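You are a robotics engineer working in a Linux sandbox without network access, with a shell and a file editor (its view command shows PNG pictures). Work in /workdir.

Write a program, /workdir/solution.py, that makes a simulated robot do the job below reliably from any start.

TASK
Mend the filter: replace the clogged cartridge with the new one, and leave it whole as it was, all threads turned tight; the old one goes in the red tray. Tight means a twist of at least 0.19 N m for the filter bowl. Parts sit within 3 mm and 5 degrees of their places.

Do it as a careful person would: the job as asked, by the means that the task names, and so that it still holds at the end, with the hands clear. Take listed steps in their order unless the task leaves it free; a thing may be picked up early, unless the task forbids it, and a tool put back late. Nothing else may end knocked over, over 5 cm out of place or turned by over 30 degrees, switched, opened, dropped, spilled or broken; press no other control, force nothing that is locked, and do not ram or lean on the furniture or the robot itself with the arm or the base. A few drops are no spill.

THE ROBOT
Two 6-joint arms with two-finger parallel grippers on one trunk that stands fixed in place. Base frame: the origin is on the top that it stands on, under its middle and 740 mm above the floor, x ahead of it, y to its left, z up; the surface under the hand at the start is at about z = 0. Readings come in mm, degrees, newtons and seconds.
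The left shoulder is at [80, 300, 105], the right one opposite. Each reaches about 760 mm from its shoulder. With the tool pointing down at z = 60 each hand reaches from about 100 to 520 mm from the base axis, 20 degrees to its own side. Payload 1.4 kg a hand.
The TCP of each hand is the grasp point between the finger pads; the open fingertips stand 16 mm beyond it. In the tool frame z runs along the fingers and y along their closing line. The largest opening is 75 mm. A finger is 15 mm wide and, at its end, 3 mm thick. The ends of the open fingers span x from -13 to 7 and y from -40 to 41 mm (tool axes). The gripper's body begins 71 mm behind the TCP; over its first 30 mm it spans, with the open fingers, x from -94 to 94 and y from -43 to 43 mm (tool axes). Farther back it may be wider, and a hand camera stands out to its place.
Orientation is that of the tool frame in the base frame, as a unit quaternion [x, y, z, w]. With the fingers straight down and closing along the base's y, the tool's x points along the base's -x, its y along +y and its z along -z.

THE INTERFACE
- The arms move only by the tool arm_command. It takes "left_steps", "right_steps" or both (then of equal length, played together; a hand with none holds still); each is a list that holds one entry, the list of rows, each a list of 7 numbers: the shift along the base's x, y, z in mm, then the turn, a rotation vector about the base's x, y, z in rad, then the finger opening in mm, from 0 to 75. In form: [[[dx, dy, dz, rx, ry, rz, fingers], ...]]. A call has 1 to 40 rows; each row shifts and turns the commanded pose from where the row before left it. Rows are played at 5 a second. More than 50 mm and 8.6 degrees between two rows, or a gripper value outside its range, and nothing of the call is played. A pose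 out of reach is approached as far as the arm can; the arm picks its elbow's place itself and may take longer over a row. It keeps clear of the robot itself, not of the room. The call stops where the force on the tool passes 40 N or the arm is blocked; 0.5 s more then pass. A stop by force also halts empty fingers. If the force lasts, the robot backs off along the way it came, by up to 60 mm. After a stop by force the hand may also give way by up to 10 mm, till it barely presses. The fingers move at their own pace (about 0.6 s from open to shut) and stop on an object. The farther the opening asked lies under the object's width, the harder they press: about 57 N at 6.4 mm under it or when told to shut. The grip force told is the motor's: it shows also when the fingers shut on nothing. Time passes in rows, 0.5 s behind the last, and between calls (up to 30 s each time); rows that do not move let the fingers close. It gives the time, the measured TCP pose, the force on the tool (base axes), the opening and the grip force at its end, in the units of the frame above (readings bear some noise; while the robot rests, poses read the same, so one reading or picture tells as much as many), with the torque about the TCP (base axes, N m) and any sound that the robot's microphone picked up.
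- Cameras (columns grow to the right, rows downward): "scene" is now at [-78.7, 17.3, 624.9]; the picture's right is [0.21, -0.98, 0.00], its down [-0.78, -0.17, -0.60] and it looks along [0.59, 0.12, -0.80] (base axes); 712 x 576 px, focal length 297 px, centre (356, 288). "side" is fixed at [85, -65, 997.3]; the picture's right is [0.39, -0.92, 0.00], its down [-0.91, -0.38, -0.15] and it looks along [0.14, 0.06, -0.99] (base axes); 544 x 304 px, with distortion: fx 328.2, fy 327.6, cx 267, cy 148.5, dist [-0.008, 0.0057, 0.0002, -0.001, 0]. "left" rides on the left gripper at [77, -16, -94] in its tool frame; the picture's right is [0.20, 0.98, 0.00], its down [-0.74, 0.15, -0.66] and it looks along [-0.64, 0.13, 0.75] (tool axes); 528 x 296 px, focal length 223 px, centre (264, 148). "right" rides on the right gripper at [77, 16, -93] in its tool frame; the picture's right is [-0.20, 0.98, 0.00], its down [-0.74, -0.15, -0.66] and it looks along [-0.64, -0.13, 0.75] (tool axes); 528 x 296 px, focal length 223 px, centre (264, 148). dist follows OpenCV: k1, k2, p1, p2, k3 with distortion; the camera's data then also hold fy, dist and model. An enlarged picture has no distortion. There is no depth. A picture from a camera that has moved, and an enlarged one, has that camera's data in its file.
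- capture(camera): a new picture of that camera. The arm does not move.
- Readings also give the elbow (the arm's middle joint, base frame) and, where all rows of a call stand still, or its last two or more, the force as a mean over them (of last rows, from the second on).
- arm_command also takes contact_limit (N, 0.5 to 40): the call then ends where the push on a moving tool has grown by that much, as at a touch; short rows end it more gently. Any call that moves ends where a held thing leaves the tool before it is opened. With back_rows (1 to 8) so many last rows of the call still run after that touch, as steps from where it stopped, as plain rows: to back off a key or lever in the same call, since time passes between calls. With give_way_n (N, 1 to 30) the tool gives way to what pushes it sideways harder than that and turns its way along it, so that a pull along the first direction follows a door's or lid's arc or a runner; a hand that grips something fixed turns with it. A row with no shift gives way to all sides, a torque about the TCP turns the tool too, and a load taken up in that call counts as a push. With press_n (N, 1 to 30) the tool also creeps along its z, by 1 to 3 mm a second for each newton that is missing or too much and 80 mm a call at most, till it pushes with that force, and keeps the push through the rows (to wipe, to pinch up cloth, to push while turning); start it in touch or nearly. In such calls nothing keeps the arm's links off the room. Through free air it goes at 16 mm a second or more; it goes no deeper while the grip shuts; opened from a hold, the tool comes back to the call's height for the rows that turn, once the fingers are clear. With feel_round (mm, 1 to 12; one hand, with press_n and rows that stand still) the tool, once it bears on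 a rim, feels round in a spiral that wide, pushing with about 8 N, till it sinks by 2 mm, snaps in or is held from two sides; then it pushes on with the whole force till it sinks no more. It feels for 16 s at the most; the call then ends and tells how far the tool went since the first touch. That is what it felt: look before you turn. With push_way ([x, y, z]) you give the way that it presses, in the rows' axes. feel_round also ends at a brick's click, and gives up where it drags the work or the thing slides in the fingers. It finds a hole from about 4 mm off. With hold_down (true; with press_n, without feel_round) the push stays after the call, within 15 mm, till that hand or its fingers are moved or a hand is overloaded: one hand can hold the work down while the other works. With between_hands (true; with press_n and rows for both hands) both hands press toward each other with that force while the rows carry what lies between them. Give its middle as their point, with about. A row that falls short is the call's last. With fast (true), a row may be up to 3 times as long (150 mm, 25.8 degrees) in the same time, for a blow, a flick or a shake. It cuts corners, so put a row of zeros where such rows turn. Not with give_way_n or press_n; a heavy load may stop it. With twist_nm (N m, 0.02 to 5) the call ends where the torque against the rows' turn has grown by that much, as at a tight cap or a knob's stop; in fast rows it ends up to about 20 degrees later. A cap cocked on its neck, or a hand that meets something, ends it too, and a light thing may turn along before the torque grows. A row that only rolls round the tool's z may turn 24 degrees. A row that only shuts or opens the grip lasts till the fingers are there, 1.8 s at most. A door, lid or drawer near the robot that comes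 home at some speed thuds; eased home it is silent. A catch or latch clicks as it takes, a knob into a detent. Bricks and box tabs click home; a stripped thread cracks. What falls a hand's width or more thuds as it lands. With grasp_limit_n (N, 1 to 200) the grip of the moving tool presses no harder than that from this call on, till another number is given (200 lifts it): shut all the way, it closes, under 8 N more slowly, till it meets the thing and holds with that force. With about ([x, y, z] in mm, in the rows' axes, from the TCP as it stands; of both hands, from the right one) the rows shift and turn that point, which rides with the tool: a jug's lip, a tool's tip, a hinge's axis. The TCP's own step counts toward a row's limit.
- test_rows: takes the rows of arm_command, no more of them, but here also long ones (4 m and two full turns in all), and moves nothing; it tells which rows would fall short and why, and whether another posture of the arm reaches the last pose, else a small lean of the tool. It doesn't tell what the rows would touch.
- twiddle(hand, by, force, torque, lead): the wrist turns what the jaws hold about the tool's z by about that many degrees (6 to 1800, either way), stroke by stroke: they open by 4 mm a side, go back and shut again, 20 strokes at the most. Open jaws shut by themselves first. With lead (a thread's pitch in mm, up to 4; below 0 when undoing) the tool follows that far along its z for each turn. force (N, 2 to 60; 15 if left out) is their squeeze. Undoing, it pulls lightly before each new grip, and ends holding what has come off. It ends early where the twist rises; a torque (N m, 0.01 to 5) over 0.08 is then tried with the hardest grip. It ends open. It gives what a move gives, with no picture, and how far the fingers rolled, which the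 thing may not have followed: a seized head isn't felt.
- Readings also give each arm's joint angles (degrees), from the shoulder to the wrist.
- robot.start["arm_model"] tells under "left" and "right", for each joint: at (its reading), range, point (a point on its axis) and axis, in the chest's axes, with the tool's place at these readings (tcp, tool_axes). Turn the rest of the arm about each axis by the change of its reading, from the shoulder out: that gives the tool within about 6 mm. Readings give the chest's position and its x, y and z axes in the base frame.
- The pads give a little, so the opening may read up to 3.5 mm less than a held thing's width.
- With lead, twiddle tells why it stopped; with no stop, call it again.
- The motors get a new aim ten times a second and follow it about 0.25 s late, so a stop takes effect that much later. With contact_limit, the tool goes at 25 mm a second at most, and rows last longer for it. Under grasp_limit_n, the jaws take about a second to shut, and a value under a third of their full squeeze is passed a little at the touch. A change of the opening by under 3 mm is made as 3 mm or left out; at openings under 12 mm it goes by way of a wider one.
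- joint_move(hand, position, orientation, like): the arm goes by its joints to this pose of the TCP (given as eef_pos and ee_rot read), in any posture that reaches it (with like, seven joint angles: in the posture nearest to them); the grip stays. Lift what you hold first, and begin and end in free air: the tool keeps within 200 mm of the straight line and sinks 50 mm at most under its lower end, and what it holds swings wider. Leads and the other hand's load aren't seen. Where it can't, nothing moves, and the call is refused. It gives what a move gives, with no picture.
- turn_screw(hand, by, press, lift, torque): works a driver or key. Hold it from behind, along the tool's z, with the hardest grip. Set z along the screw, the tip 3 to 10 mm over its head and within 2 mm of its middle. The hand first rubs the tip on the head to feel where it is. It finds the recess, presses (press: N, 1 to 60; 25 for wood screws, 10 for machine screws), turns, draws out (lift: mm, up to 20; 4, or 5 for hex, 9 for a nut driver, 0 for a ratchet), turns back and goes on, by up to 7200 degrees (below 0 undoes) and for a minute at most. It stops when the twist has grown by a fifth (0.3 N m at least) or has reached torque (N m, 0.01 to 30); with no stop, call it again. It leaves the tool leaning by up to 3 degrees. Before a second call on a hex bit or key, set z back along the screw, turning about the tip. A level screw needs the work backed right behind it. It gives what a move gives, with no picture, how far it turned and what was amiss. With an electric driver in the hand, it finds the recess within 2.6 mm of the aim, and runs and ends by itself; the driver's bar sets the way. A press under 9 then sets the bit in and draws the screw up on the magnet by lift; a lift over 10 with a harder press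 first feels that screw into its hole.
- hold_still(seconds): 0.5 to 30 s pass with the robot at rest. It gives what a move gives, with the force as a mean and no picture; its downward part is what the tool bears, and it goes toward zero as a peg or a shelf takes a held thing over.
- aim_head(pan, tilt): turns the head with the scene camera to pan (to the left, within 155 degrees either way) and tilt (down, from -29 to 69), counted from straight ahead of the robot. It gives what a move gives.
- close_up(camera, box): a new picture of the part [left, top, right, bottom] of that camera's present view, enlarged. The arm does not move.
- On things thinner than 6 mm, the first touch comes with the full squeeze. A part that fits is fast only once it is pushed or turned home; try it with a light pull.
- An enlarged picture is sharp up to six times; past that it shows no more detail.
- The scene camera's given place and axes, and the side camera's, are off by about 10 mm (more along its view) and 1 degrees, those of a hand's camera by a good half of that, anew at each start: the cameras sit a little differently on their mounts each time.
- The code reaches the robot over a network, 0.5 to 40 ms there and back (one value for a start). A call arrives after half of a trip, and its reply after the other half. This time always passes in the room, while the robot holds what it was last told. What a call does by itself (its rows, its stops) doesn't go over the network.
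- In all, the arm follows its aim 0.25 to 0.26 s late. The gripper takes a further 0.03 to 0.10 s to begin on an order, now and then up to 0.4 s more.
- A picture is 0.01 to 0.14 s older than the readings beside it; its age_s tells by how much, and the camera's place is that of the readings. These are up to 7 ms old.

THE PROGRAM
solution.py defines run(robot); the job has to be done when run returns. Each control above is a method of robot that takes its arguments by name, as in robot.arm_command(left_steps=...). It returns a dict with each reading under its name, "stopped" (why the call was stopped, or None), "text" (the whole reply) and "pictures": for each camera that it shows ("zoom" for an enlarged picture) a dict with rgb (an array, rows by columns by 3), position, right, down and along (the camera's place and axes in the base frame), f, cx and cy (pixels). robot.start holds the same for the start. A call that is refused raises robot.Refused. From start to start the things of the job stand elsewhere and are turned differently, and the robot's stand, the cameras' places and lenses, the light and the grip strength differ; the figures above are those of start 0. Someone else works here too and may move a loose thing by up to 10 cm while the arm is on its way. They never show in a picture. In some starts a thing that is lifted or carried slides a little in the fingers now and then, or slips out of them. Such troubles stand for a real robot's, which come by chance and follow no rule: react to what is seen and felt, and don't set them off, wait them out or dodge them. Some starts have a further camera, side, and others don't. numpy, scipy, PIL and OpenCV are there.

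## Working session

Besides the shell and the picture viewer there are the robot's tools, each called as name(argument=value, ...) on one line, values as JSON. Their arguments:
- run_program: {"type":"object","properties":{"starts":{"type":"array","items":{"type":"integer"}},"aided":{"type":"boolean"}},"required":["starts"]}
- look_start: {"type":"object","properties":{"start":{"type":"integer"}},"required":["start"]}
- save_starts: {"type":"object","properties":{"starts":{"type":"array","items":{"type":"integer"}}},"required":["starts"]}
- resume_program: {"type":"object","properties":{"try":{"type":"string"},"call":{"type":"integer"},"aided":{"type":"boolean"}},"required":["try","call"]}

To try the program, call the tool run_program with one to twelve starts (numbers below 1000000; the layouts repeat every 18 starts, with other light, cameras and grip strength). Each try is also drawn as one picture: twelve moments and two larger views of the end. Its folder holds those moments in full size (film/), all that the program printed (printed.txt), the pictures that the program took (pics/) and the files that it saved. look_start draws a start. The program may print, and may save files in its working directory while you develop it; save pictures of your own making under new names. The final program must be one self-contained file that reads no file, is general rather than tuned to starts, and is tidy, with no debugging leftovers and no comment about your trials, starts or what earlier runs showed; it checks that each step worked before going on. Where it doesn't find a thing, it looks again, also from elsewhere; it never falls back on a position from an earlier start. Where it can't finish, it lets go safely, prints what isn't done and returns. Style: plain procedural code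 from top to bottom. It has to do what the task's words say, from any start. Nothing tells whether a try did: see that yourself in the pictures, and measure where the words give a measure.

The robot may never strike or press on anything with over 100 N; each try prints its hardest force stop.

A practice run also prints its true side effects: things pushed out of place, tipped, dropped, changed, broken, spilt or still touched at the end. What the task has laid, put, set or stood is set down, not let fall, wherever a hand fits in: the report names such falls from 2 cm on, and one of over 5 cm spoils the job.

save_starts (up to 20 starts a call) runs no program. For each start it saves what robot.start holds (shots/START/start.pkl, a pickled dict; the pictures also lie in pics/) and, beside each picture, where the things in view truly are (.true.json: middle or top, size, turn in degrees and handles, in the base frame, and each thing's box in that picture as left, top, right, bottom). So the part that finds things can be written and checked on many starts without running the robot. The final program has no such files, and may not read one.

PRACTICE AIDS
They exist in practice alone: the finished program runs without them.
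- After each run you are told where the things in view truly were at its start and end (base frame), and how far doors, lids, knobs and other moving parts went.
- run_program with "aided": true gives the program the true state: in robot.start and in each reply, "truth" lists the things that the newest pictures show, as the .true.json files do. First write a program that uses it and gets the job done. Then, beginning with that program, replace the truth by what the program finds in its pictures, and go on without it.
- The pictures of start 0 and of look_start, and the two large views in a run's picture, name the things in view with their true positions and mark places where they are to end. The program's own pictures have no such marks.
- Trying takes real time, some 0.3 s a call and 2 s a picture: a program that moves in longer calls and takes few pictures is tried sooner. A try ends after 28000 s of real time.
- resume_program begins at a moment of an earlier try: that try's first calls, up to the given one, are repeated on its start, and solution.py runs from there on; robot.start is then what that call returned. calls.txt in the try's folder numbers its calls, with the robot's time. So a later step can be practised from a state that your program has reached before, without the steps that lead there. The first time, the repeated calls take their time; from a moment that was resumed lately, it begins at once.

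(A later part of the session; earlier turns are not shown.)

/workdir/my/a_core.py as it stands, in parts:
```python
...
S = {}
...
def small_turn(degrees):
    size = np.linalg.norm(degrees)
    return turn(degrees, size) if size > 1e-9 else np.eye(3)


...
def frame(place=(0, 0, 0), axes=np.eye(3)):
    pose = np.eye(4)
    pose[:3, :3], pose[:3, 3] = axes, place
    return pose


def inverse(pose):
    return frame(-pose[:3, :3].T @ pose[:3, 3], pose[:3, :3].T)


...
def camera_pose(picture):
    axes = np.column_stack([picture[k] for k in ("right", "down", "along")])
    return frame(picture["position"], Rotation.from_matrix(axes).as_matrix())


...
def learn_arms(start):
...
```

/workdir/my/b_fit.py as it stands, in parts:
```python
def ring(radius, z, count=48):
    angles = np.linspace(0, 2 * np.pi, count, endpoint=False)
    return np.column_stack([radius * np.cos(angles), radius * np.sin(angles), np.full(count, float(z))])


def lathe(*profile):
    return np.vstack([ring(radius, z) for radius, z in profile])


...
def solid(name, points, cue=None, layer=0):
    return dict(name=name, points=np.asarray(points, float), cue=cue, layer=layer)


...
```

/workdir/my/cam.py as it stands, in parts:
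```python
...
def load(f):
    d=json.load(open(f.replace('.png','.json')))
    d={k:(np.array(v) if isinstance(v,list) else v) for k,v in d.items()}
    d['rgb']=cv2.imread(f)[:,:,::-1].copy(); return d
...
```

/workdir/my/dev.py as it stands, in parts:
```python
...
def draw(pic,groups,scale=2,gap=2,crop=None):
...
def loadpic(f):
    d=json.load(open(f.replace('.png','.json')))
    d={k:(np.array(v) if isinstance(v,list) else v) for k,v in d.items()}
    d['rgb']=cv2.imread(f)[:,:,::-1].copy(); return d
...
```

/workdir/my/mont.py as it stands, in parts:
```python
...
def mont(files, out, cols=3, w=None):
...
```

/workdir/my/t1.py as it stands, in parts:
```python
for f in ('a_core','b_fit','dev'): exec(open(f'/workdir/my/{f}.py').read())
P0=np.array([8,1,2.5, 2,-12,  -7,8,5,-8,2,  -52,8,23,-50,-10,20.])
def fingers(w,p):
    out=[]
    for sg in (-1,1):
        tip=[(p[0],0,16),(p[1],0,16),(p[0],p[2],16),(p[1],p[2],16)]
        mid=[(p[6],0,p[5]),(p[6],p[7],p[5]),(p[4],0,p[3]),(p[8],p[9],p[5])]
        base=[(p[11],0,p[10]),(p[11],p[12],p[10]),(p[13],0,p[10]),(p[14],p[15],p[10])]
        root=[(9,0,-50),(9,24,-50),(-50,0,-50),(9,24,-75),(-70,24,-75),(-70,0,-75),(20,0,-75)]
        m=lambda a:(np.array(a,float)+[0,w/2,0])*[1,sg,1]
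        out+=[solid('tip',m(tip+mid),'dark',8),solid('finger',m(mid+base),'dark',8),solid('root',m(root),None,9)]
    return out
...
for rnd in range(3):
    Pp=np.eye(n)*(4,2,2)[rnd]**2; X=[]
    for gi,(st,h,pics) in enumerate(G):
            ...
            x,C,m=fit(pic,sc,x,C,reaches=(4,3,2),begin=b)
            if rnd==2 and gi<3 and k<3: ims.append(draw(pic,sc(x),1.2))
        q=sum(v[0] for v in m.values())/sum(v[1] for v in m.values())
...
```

View /workdir/my/m.png

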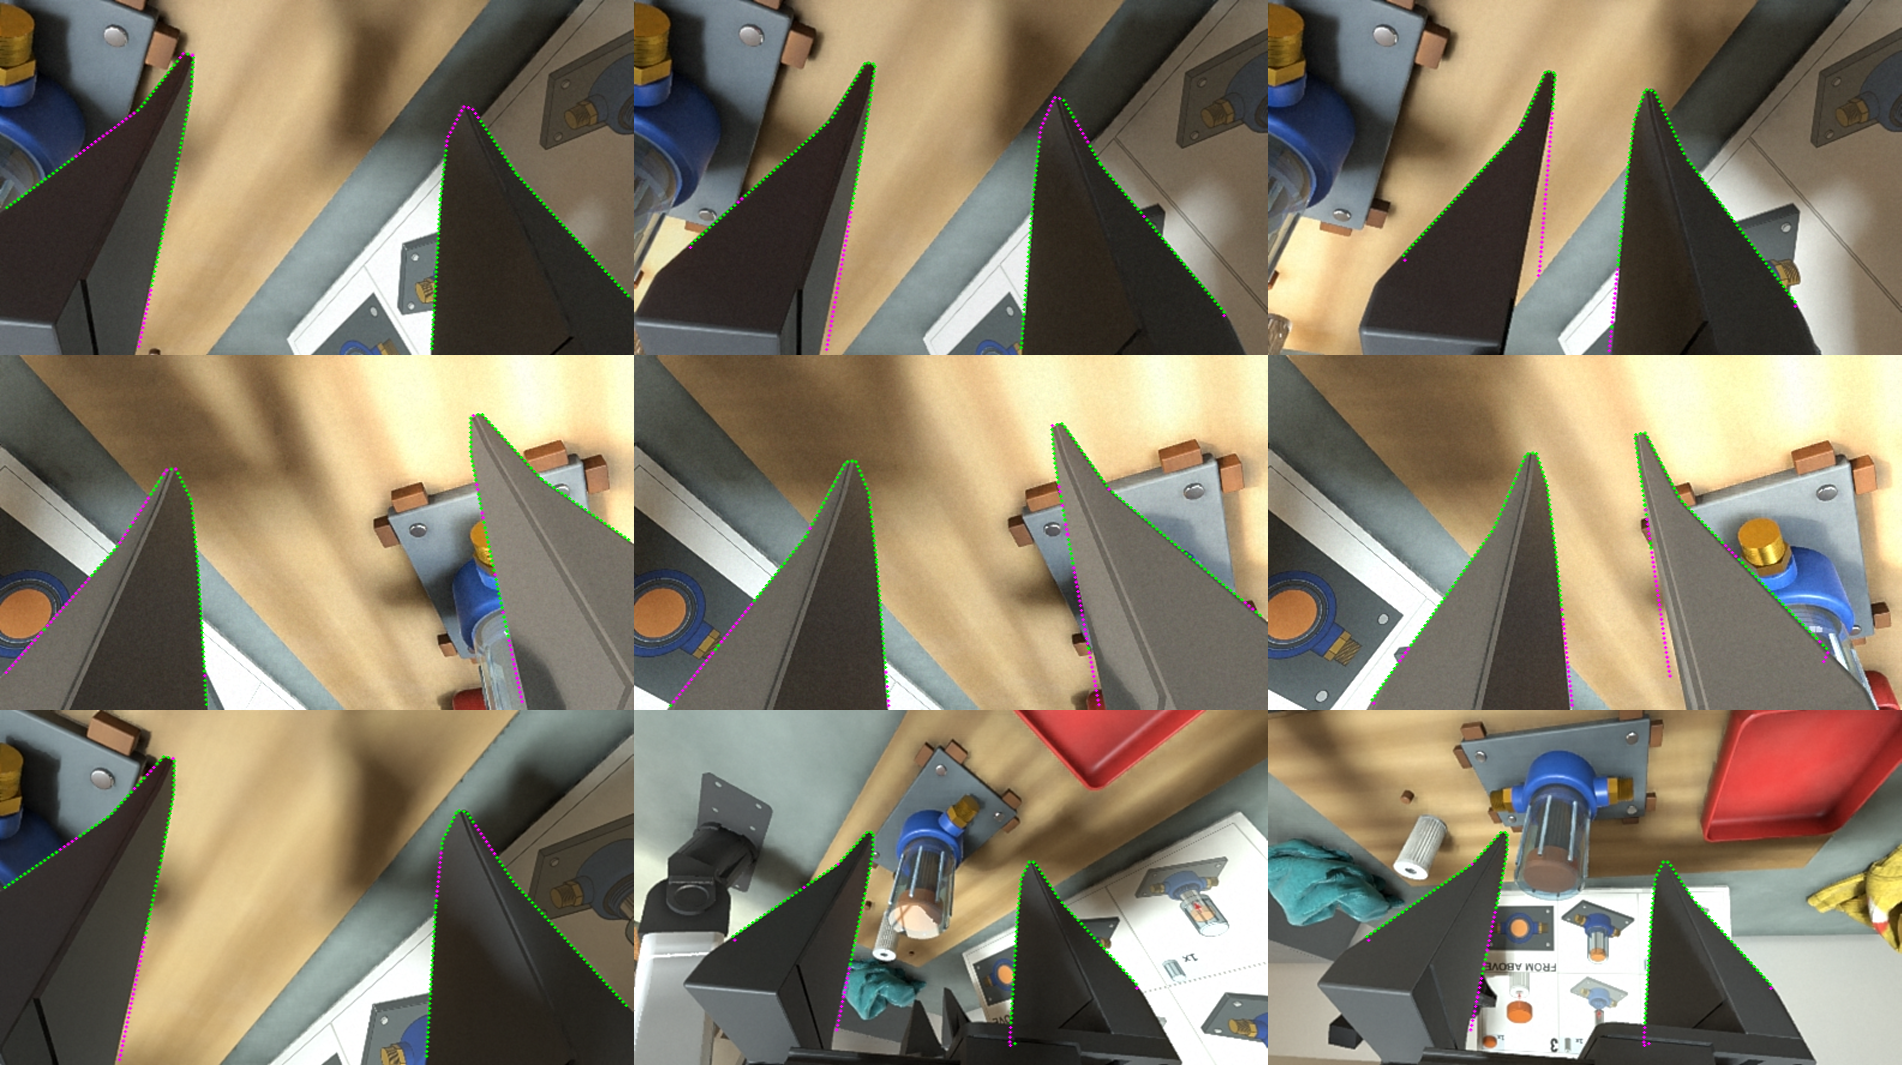

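```bash
cd /workdir; python3 - <<'E'
s=open('my/t1.py').read()
s=s.replace("P0=np.array([8,1,2.5, 2,-12,  -7,8,5,-8,2,  -52,8,23,-50,-10,20.])","P0=np.array([6.2,-4.6,2.45, 1.7,-16,  -11.8,7.3,6.7,-8.5,2,  -48,7.4,21.6,-51,-10,20., .3,.5,2.5,2.5])")
s=s.replace("mid=[(p[6],0,p[5]),(p[6],p[7],p[5]),(p[4],0,p[3]),(p[8],p[9],p[5])]","mid=[(p[6],p[17],p[5]),(p[6],p[7],p[5]),(p[4],p[16],p[3])]")
s=s.replace("base=[(p[11],0,p[10]),(p[11],p[12],p[10]),(p[13],0,p[10]),(p[14],p[15],p[10])]","base=[(p[11],p[18],p[10]),(p[11],p[12],p[10]),(p[13],p[19],p[10])]")
s=s.replace("root=[(9,0,-50),(9,24,-50),(-50,0,-50),(9,24,-75),(-70,24,-75),(-70,0,-75),(20,0,-75)]","root=[(9,3,-48),(9,22,-48),(-50,3,-48),(9,24,-75),(-70,24,-75),(-70,3,-75),(20,3,-75)]")
s=s.replace("(4,2,2)[rnd]","(2,2,2)[rnd]").replace("gi<3 and k<3","gi<2 and k<3")
open('my/t1.py','w').write(s)
E
python3 my/t1.py | tail -12
```

```text
[ 0.56 -0.77  0.25  0.01 -0.07 -0.02  0.87  1.  ] [3.31 2.6  6.5  0.2  0.17 0.22 0.03 0.  ] 42
[  6.11  -4.53   2.54   2.35 -16.75 -10.76   6.42   7.23  -8.5    2.   -43.08   6.27  20.84 -57.81 -10.    20.    -0.03   0.9    2.91   2.8 ]
[ 0.4  -0.9   2.41  0.01 -0.   -0.07  0.8   0.  ] [3.25 2.72 6.79 0.15 0.19 0.3  0.07 0.  ] 41
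[ 0.52 -0.61  0.4   0.01 -0.07 -0.02  0.87  1.  ] [3.31 2.6  6.5  0.2  0.17 0.22 0.03 0.  ] 42
[[-4.2   1.53 -1.44 -0.07 -0.12 -0.24  0.86  1.  ]
 [-0.56 -1.44  9.34 -0.01 -0.24  0.18  0.9   0.  ]
 [-0.47  1.07  4.01  0.02 -0.46 -0.14  0.87  1.  ]
 [-2.67 -3.1   6.45 -0.21  0.22 -0.75  0.88  0.  ]
 [ 1.25  0.96  5.7  -0.52  0.21  0.19  0.88  1.  ]
 [-1.46  1.16  0.52 -0.12  0.12 -0.78  0.87  0.  ]
 [ 7.92 -4.27 -5.51 -0.03 -0.12 -0.1   0.9   1.  ]
 [ 1.81 -1.17 10.87  0.35  0.07  0.11  0.86  0.  ]]
```

View /workdir/my/m.png

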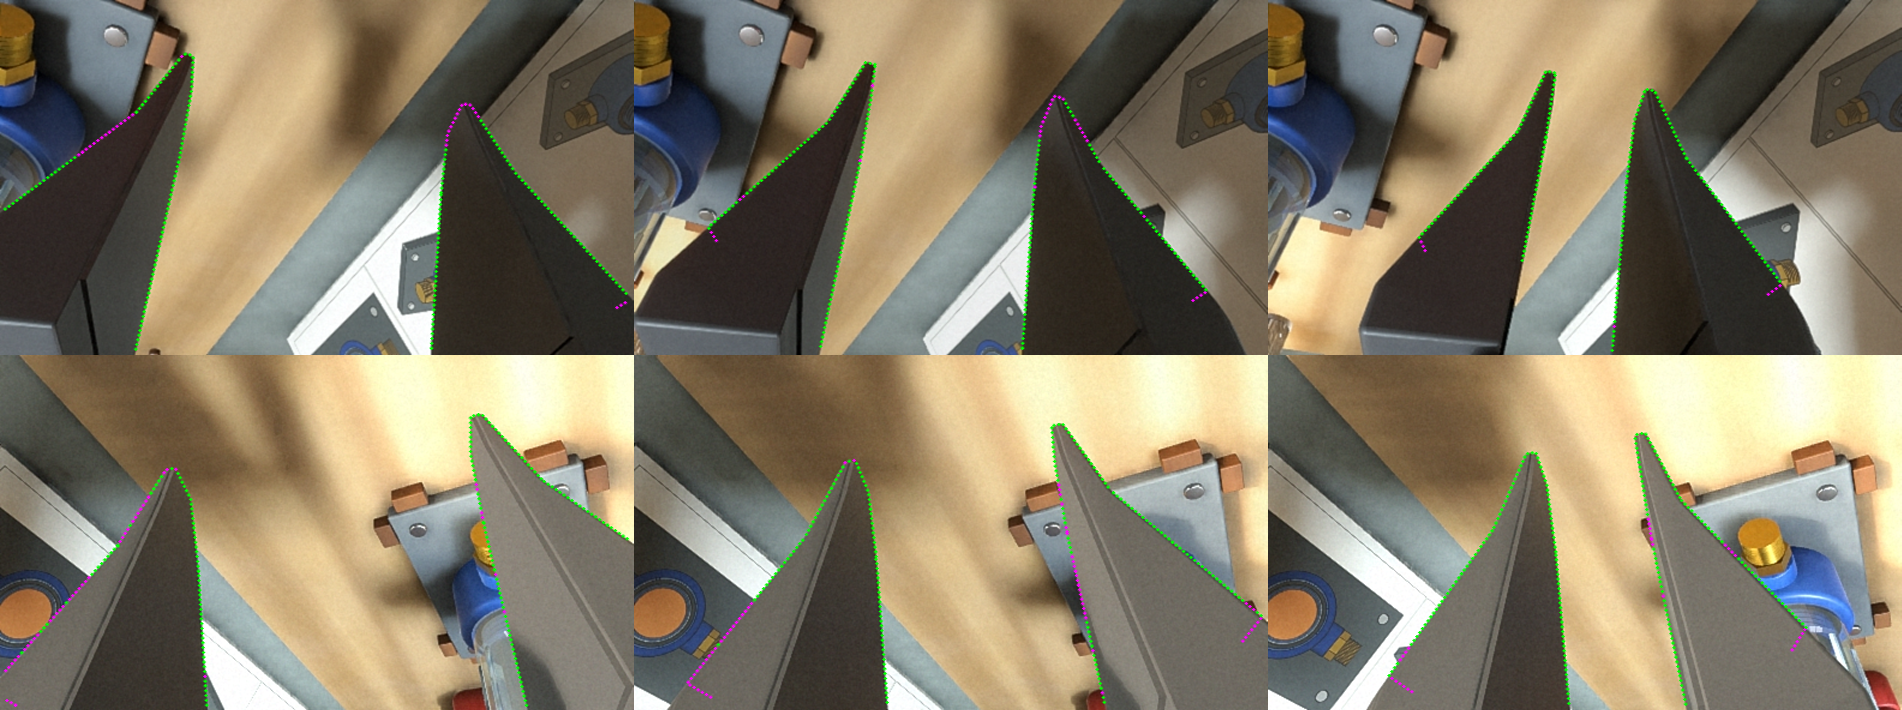

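```bash
cd /workdir; cat > my/t2.py <<'E'
for f in ('a_core','b_fit','dev'): exec(open(f'/workdir/my/{f}.py').read())
def finger_solids(w):
    tip=[(6.1,0,16),(-4.5,0,16),(6.1,2.5,16),(-4.5,2.5,16)]
    middle=[(6.4,0.9,-10.8),(6.4,7.2,-10.8),(-16.7,0,2.3)]
    base=[(6.3,2.9,-43),(6.3,20.8,-43),(-57.8,2.8,-43)]
    root=[(7,2.9,-42),(7,21,-42),(-57,2.8,-42),(7,25,-55),(7,22,-75),(-70,22,-75),(-70,3,-75),(20,3,-75)]
    out=[solid('palm',box((-70,18),(-60,60),(-85,-71)),None,9)]
    for side in (-1,1):
        for name,pts,cue,layer in (('finger',tip+middle,'dark',8),('finger',middle+base,'dark',8),('root',root,None,9)):
            out.append(solid(name,(np.array(pts)+(0,w/2,0))*(1,side,1),cue,layer))
    return out
N=['platez','r','top','fillet','portr','portz','portend','brassr','brassend','boardx','capr','ringr','ringz','neckr','neckin','hx','hy']
P0=np.array([21,33,56,3,13,38,47,10,74,45,20,28,57,23,19.5,50,80.])
def head(p,stage):
    pz,r,top,fil,pr,poz,pe,br,be,bx,cr,rr,rz,nr,ni,hx,hy=p
    edge=np.vstack([box((bx-130,bx+130),np.linspace(-300,300,13),(0,12)),box(np.linspace(bx-130,bx+130,7),(-300,300),(0,12))])
    o=[solid('board',edge,'warm',0),solid('plate',np.vstack([box((-hx,hx),(-hy,hy),(12,pz-1)),box((1-hx,hx-1),(1-hy,hy-1),(pz,))]),'cool',1),
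       solid('body',lathe((r,pz),(r,top-fil),(r-.3*fil,top-.3*fil),(r-fil,top)),'cool',2),solid('tray',box((-55,75),(140,270),(12,42)),None,1)]
    for sx in (-1,1):
        for sy in (-1,1):
            o+=[solid('block',box((50,61),(56,75),(12,24))*(sx,sy,1),None,2),solid('block',box((26,44),(80,91),(12,24))*(sx,sy,1),None,2)]
        ly=lambda *pr_:lathe(*pr_)[:,[0,2,1]]*(1,sx,1)+(0,0,poz)
        o+=[solid('port',ly((pr,25),(pr,pe)),'cool',2),solid('nut',ly((14,pe),(14,pe+10)),None,3),solid('brass',ly((br,pe+10),(br,be)),'warm',2)]
    if stage=='whole': o+=[solid('bowl',lathe((28,57),(28,138)),None,3),solid('cap',lathe((cr,118),(cr,133),(cr-1,134)),'warm',4)]
    if stage=='capped': o+=[solid('neck',lathe((23,57),(23,72)),None,3),solid('c',lathe((16,57),(16,118)),None,3),solid('cap',lathe((cr,118),(cr,133),(cr-1,134)),'warm',4)]
    if stage=='empty': o+=[solid('neck',lathe((nr,57),(nr,72)),None,4),solid('seal',ring(rr,rz),'warm',3)]
    return o
if __name__=='__main__':
  G=[]
  for d in sorted(glob.glob('runs/010_*')):
    st,L=pickle.load(open(d+'/data.pkl','rb')); C=np.array([t for t in st['truth'] if t['name']=='filter head'][0]['centre'])*[1,1,0]
    G+=[(st,c,r,p,C,'whole',t) for c,t,r,p in L if t[0]=='v']
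  C=np.array([250,0,0.])
  G+=[(st,None,None,loadpic('runs/'+f),C,s,f) for f,s in [('002_start0/pics/002_zoom.png','whole'),('002_start0/pics/004_zoom.png','whole'),('009_start0/pics/204_zoom.png','empty'),('009_start0/pics/189_zoom.png','empty'),('009_start0/pics/193_zoom.png','empty'),('009_start0/pics/196_left.png','empty'),('008_start0/pics/156_zoom.png','capped'),('008_start0/pics/158_right.png','capped')]]
  n=len(P0); p=P0.copy(); ims=[]
  for rnd in range(2):
    Pp=np.eye(n)*1.5**2; Pp[-1,-1]=Pp[-2,-2]=.05**2
    for gi,(st,h,r,pic,C,stage,t) in enumerate(G):
        cam=camera_pose(pic); ex=[]
        if h:
            S['reply']=st; learn_arms(st); M=S[h]['mount']; F=finger_solids(75)
            o=fit(st['pictures'][h],lambda x:[(inverse(M@frame(x)),F)],np.zeros(3),np.eye(3)*30,hunt=14)[0]
            ex=[(inverse(M@frame(o)),[dict(s,cue=None) for s in F])]
        sc=lambda x:[(inverse(cam@frame(x[n:n+3],small_turn(x[n+3:])))@frame(C),head(x[:n],stage))]+ex
        Cv=np.zeros((n+6,n+6)); Cv[:n,:n]=Pp; Cv[n:,n:]=np.diag([12,12,12,3,3,3])**2
        o=fit(pic,lambda y:sc(np.r_[p,y]),np.zeros(6),Cv[n:,n:],hunt=int(min(36*pic['f']/223,110 if h is None else 60)),reaches=(14,9,6,4,3))[0]
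        x,Cv,m=fit(pic,sc,np.r_[p,np.zeros(6)],Cv,reaches=(3,2),begin=np.r_[p,o])
        q=sum(v[0] for v in m.values())/sum(v[1] for v in m.values())
        if q>.55: p=x[:n]; Pp=Cv[:n,:n]+np.eye(n)*.01**2
        if rnd==1:
            if q<.7: print(gi,h,t,round(q,2),x[n:],m)
            if gi in (0,4,6,25,40,len(G)-8,len(G)-6,len(G)-5,len(G)-1): ims.append(draw(pic,sc(x),1.2 if pic['rgb'].shape[1]<600 else .89)[:400])
    print(dict(zip(N,p.round(1).tolist())))
  mont(ims,'my/m.png',3)
E
time python3 my/t2.py
```

```text
{'platez': 20.6, 'r': 33.9, 'top': 55.8, 'fillet': 2.9, 'portr': 12.7, 'portz': 37.1, 'portend': 47.0, 'brassr': 9.3, 'brassend': 73.3, 'boardx': 44.0, 'capr': 20.0, 'ringr': 26.3, 'ringz': 55.7, 'neckr': 23.0, 'neckin': 19.5, 'hx': 50.0, 'hy': 80.1}
54 left v6 0.51 [44.32  3.49  6.33  4.36 -1.8   2.4 ] {'board': (79, 116), 'body': (3, 27), 'cap': (10, 26), 'plate': (12, 28), 'brass': (2, 10)}
70 None 008_start0/pics/156_zoom.png 0.56 [ 1.73 -4.65  5.89  0.52  0.36 -1.24] {'board': (43, 173), 'port': (24, 33), 'body': (77, 94), 'plate': (157, 179), 'cap': (29, 97), 'brass': (18, 48)}
{'platez': 20.6, 'r': 33.9, 'top': 55.5, 'fillet': 2.7, 'portr': 12.6, 'portz': 36.9, 'portend': 47.0, 'brassr': 9.2, 'brassend': 68.1, 'boardx': 44.0, 'capr': 20.0, 'ringr': 26.3, 'ringz': 55.5, 'neckr': 23.0, 'neckin': 19.5, 'hx': 50.0, 'hy': 80.2}
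real	0m15.776s
user	0m15.737s
sys	0m0.802s
```

View /workdir/my/m.png

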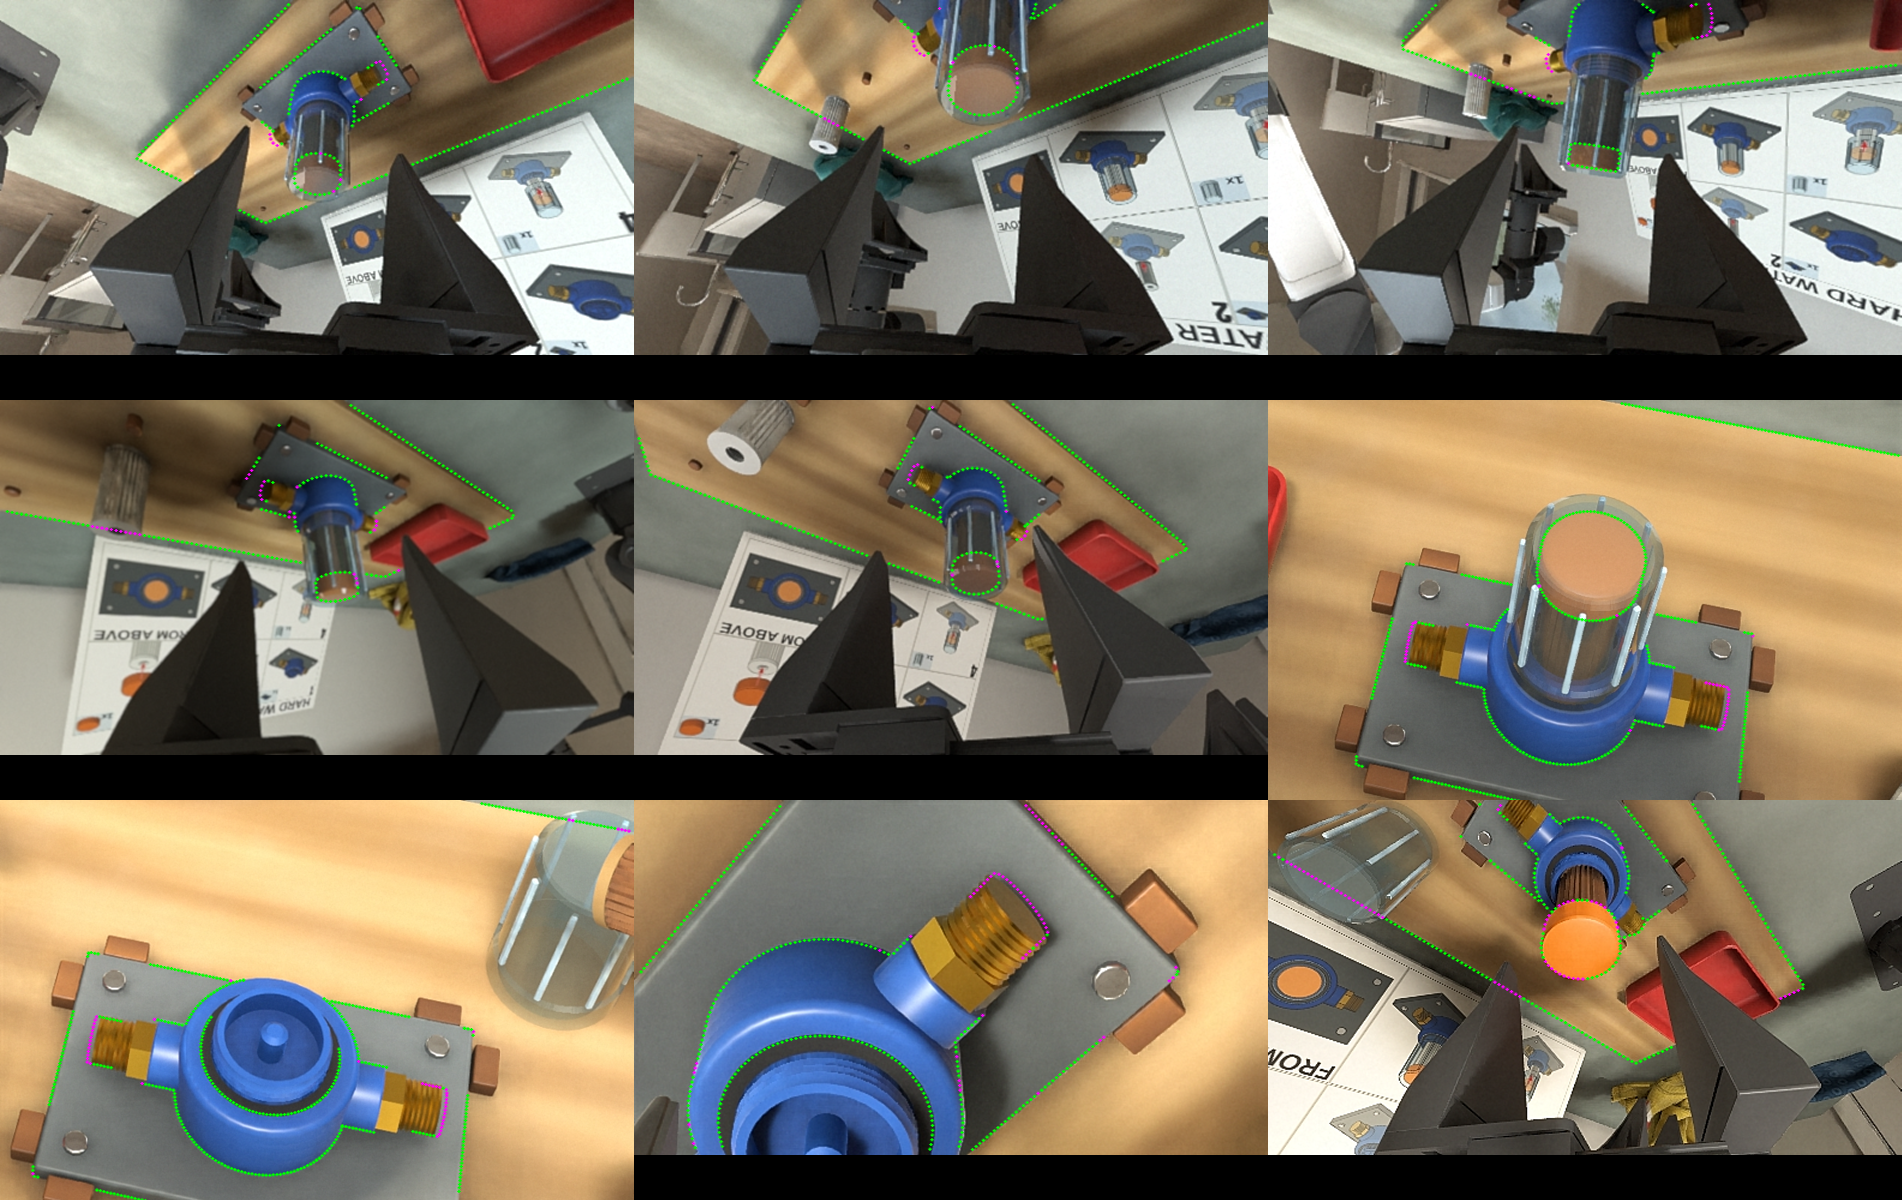

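```bash
cd /workdir; ls; ls my; cat my/a_core.py
```

```text
my
pics
runs
shots
solution.py
start0
a_core.py
b_fit.py
base0.py
cam.py
dev.py
kin.py
last.sh
m.png
mont.py
t1.py
t2.py
import cv2
import numpy as np
from scipy.spatial.transform import Rotation

HANDS = ("left", "right")
UP = np.array([0.0, 0.0, 1.0])
JOINTS = [0, 1, 3, 4, 5, 6]

S = {}


class Trouble(Exception):
    """A step did not work."""


def turn(axis, degrees):
    x, y, z = axis
    k = np.array([[0, -z, y], [z, 0, -x], [-y, x, 0.0]]) / np.sqrt(x * x + y * y + z * z)
    a = np.radians(degrees)
    return np.eye(3) + np.sin(a) * k + (1 - np.cos(a)) * k @ k


def small_turn(degrees):
    size = np.linalg.norm(degrees)
    return turn(degrees, size) if size > 1e-9 else np.eye(3)


def turn_between(new, old):
    return Rotation.from_matrix(new[:3, :3] @ old[:3, :3].T).as_rotvec()


def frame(place=(0, 0, 0), axes=np.eye(3)):
    pose = np.eye(4)
    pose[:3, :3], pose[:3, 3] = axes, place
    return pose


def inverse(pose):
    return frame(-pose[:3, :3].T @ pose[:3, 3], pose[:3, :3].T)


def carry(pose, points):
    return np.asarray(points, float) @ pose[:3, :3].T + pose[:3, 3]


def tool_axes(heading, lean=0.0):
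    return turn(UP, heading) @ turn((0, 1, 0), -lean) @ np.diag([-1.0, 1.0, -1.0])


def camera_pose(picture):
    axes = np.column_stack([picture[k] for k in ("right", "down", "along")])
    return frame(picture["position"], Rotation.from_matrix(axes).as_matrix())


def read_pose(hand, reply=None):
    reply = reply or S["reply"]
    return frame(reply[hand + "_eef_pos"], Rotation.from_quat(reply[hand + "_ee_rot"]).as_matrix())


def learn_arms(start):
    chest = frame(start["chest position"], np.array(start["chest axes"]).T)
    for hand in HANDS:
        model = start["arm_model"][hand]
        axes = np.array(model["axis"])[JOINTS] @ chest[:3, :3].T
        tool = frame(model["tcp"], Rotation.from_matrix(np.array(model["tool_axes"]).T).as_matrix())
        S[hand] = dict(
            at=np.array(model["at"])[JOINTS], range=np.array(model["range"])[JOINTS],
            points=carry(chest, np.array(model["point"])[JOINTS]),
            axes=axes / np.linalg.norm(axes, axis=1, keepdims=True), tool=chest @ tool,
            mount=inverse(read_pose(hand, start)) @ camera_pose(start["pictures"][hand]),
            aim=read_pose(hand, start), opening=75.0, holds=None)


def forward(hand, joints):
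    arm = S[hand]
    pose, points, axes = np.eye(4), [], []
    for point, axis, angle in zip(arm["points"], arm["axes"], joints - arm["at"]):
        points.append(pose[:3, :3] @ point + pose[:3, 3])
        axes.append(pose[:3, :3] @ axis)
        rotation = turn(axis, angle)
        pose = pose @ frame(point - rotation @ point, rotation)
    return pose @ arm["tool"], np.array(points), np.array(axes)


def solve(hand, pose, joints=None):
    if joints is None:
        joints = S[hand]["at"].copy()
        joints[0] += (bearing(hand, pose[:3, 3]) - bearing(hand, S[hand]["tool"][:3, 3])) * S[hand]["axes"][0, 2]
    for _ in range(40):
        now, points, axes = forward(hand, joints)
        miss = np.r_[pose[:3, 3] - now[:3, 3], 200 * turn_between(pose, now)]
        if np.abs(miss).max() < 0.01:
            return joints
        slope = np.vstack([np.cross(axes, now[:3, 3] - points).T, 200 * axes.T])
        step = np.degrees(np.linalg.solve(slope.T @ slope + 4 * np.eye(6), slope.T @ miss))
        joints = joints + step / max(1, np.abs(step).max() / 20)
    return None


def margin(hand, joints):
    if joints is None:
        return -99.0
    limits = S[hand]["range"]
    return min((joints - limits[:, 0]).min(), (limits[:, 1] - joints).min())


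def bearing(hand, place):
    way = np.asarray(place)[:2] - S[hand]["points"][0, :2]
    return np.degrees(np.arctan2(way[1], way[0]))


def read_joints(hand, reply=None):
    reply = reply or S["reply"]
    rough = np.array(reply[hand + "_joint angles"])[JOINTS]
    fine = solve(hand, read_pose(hand, reply), rough)
    return rough if fine is None else fine
```

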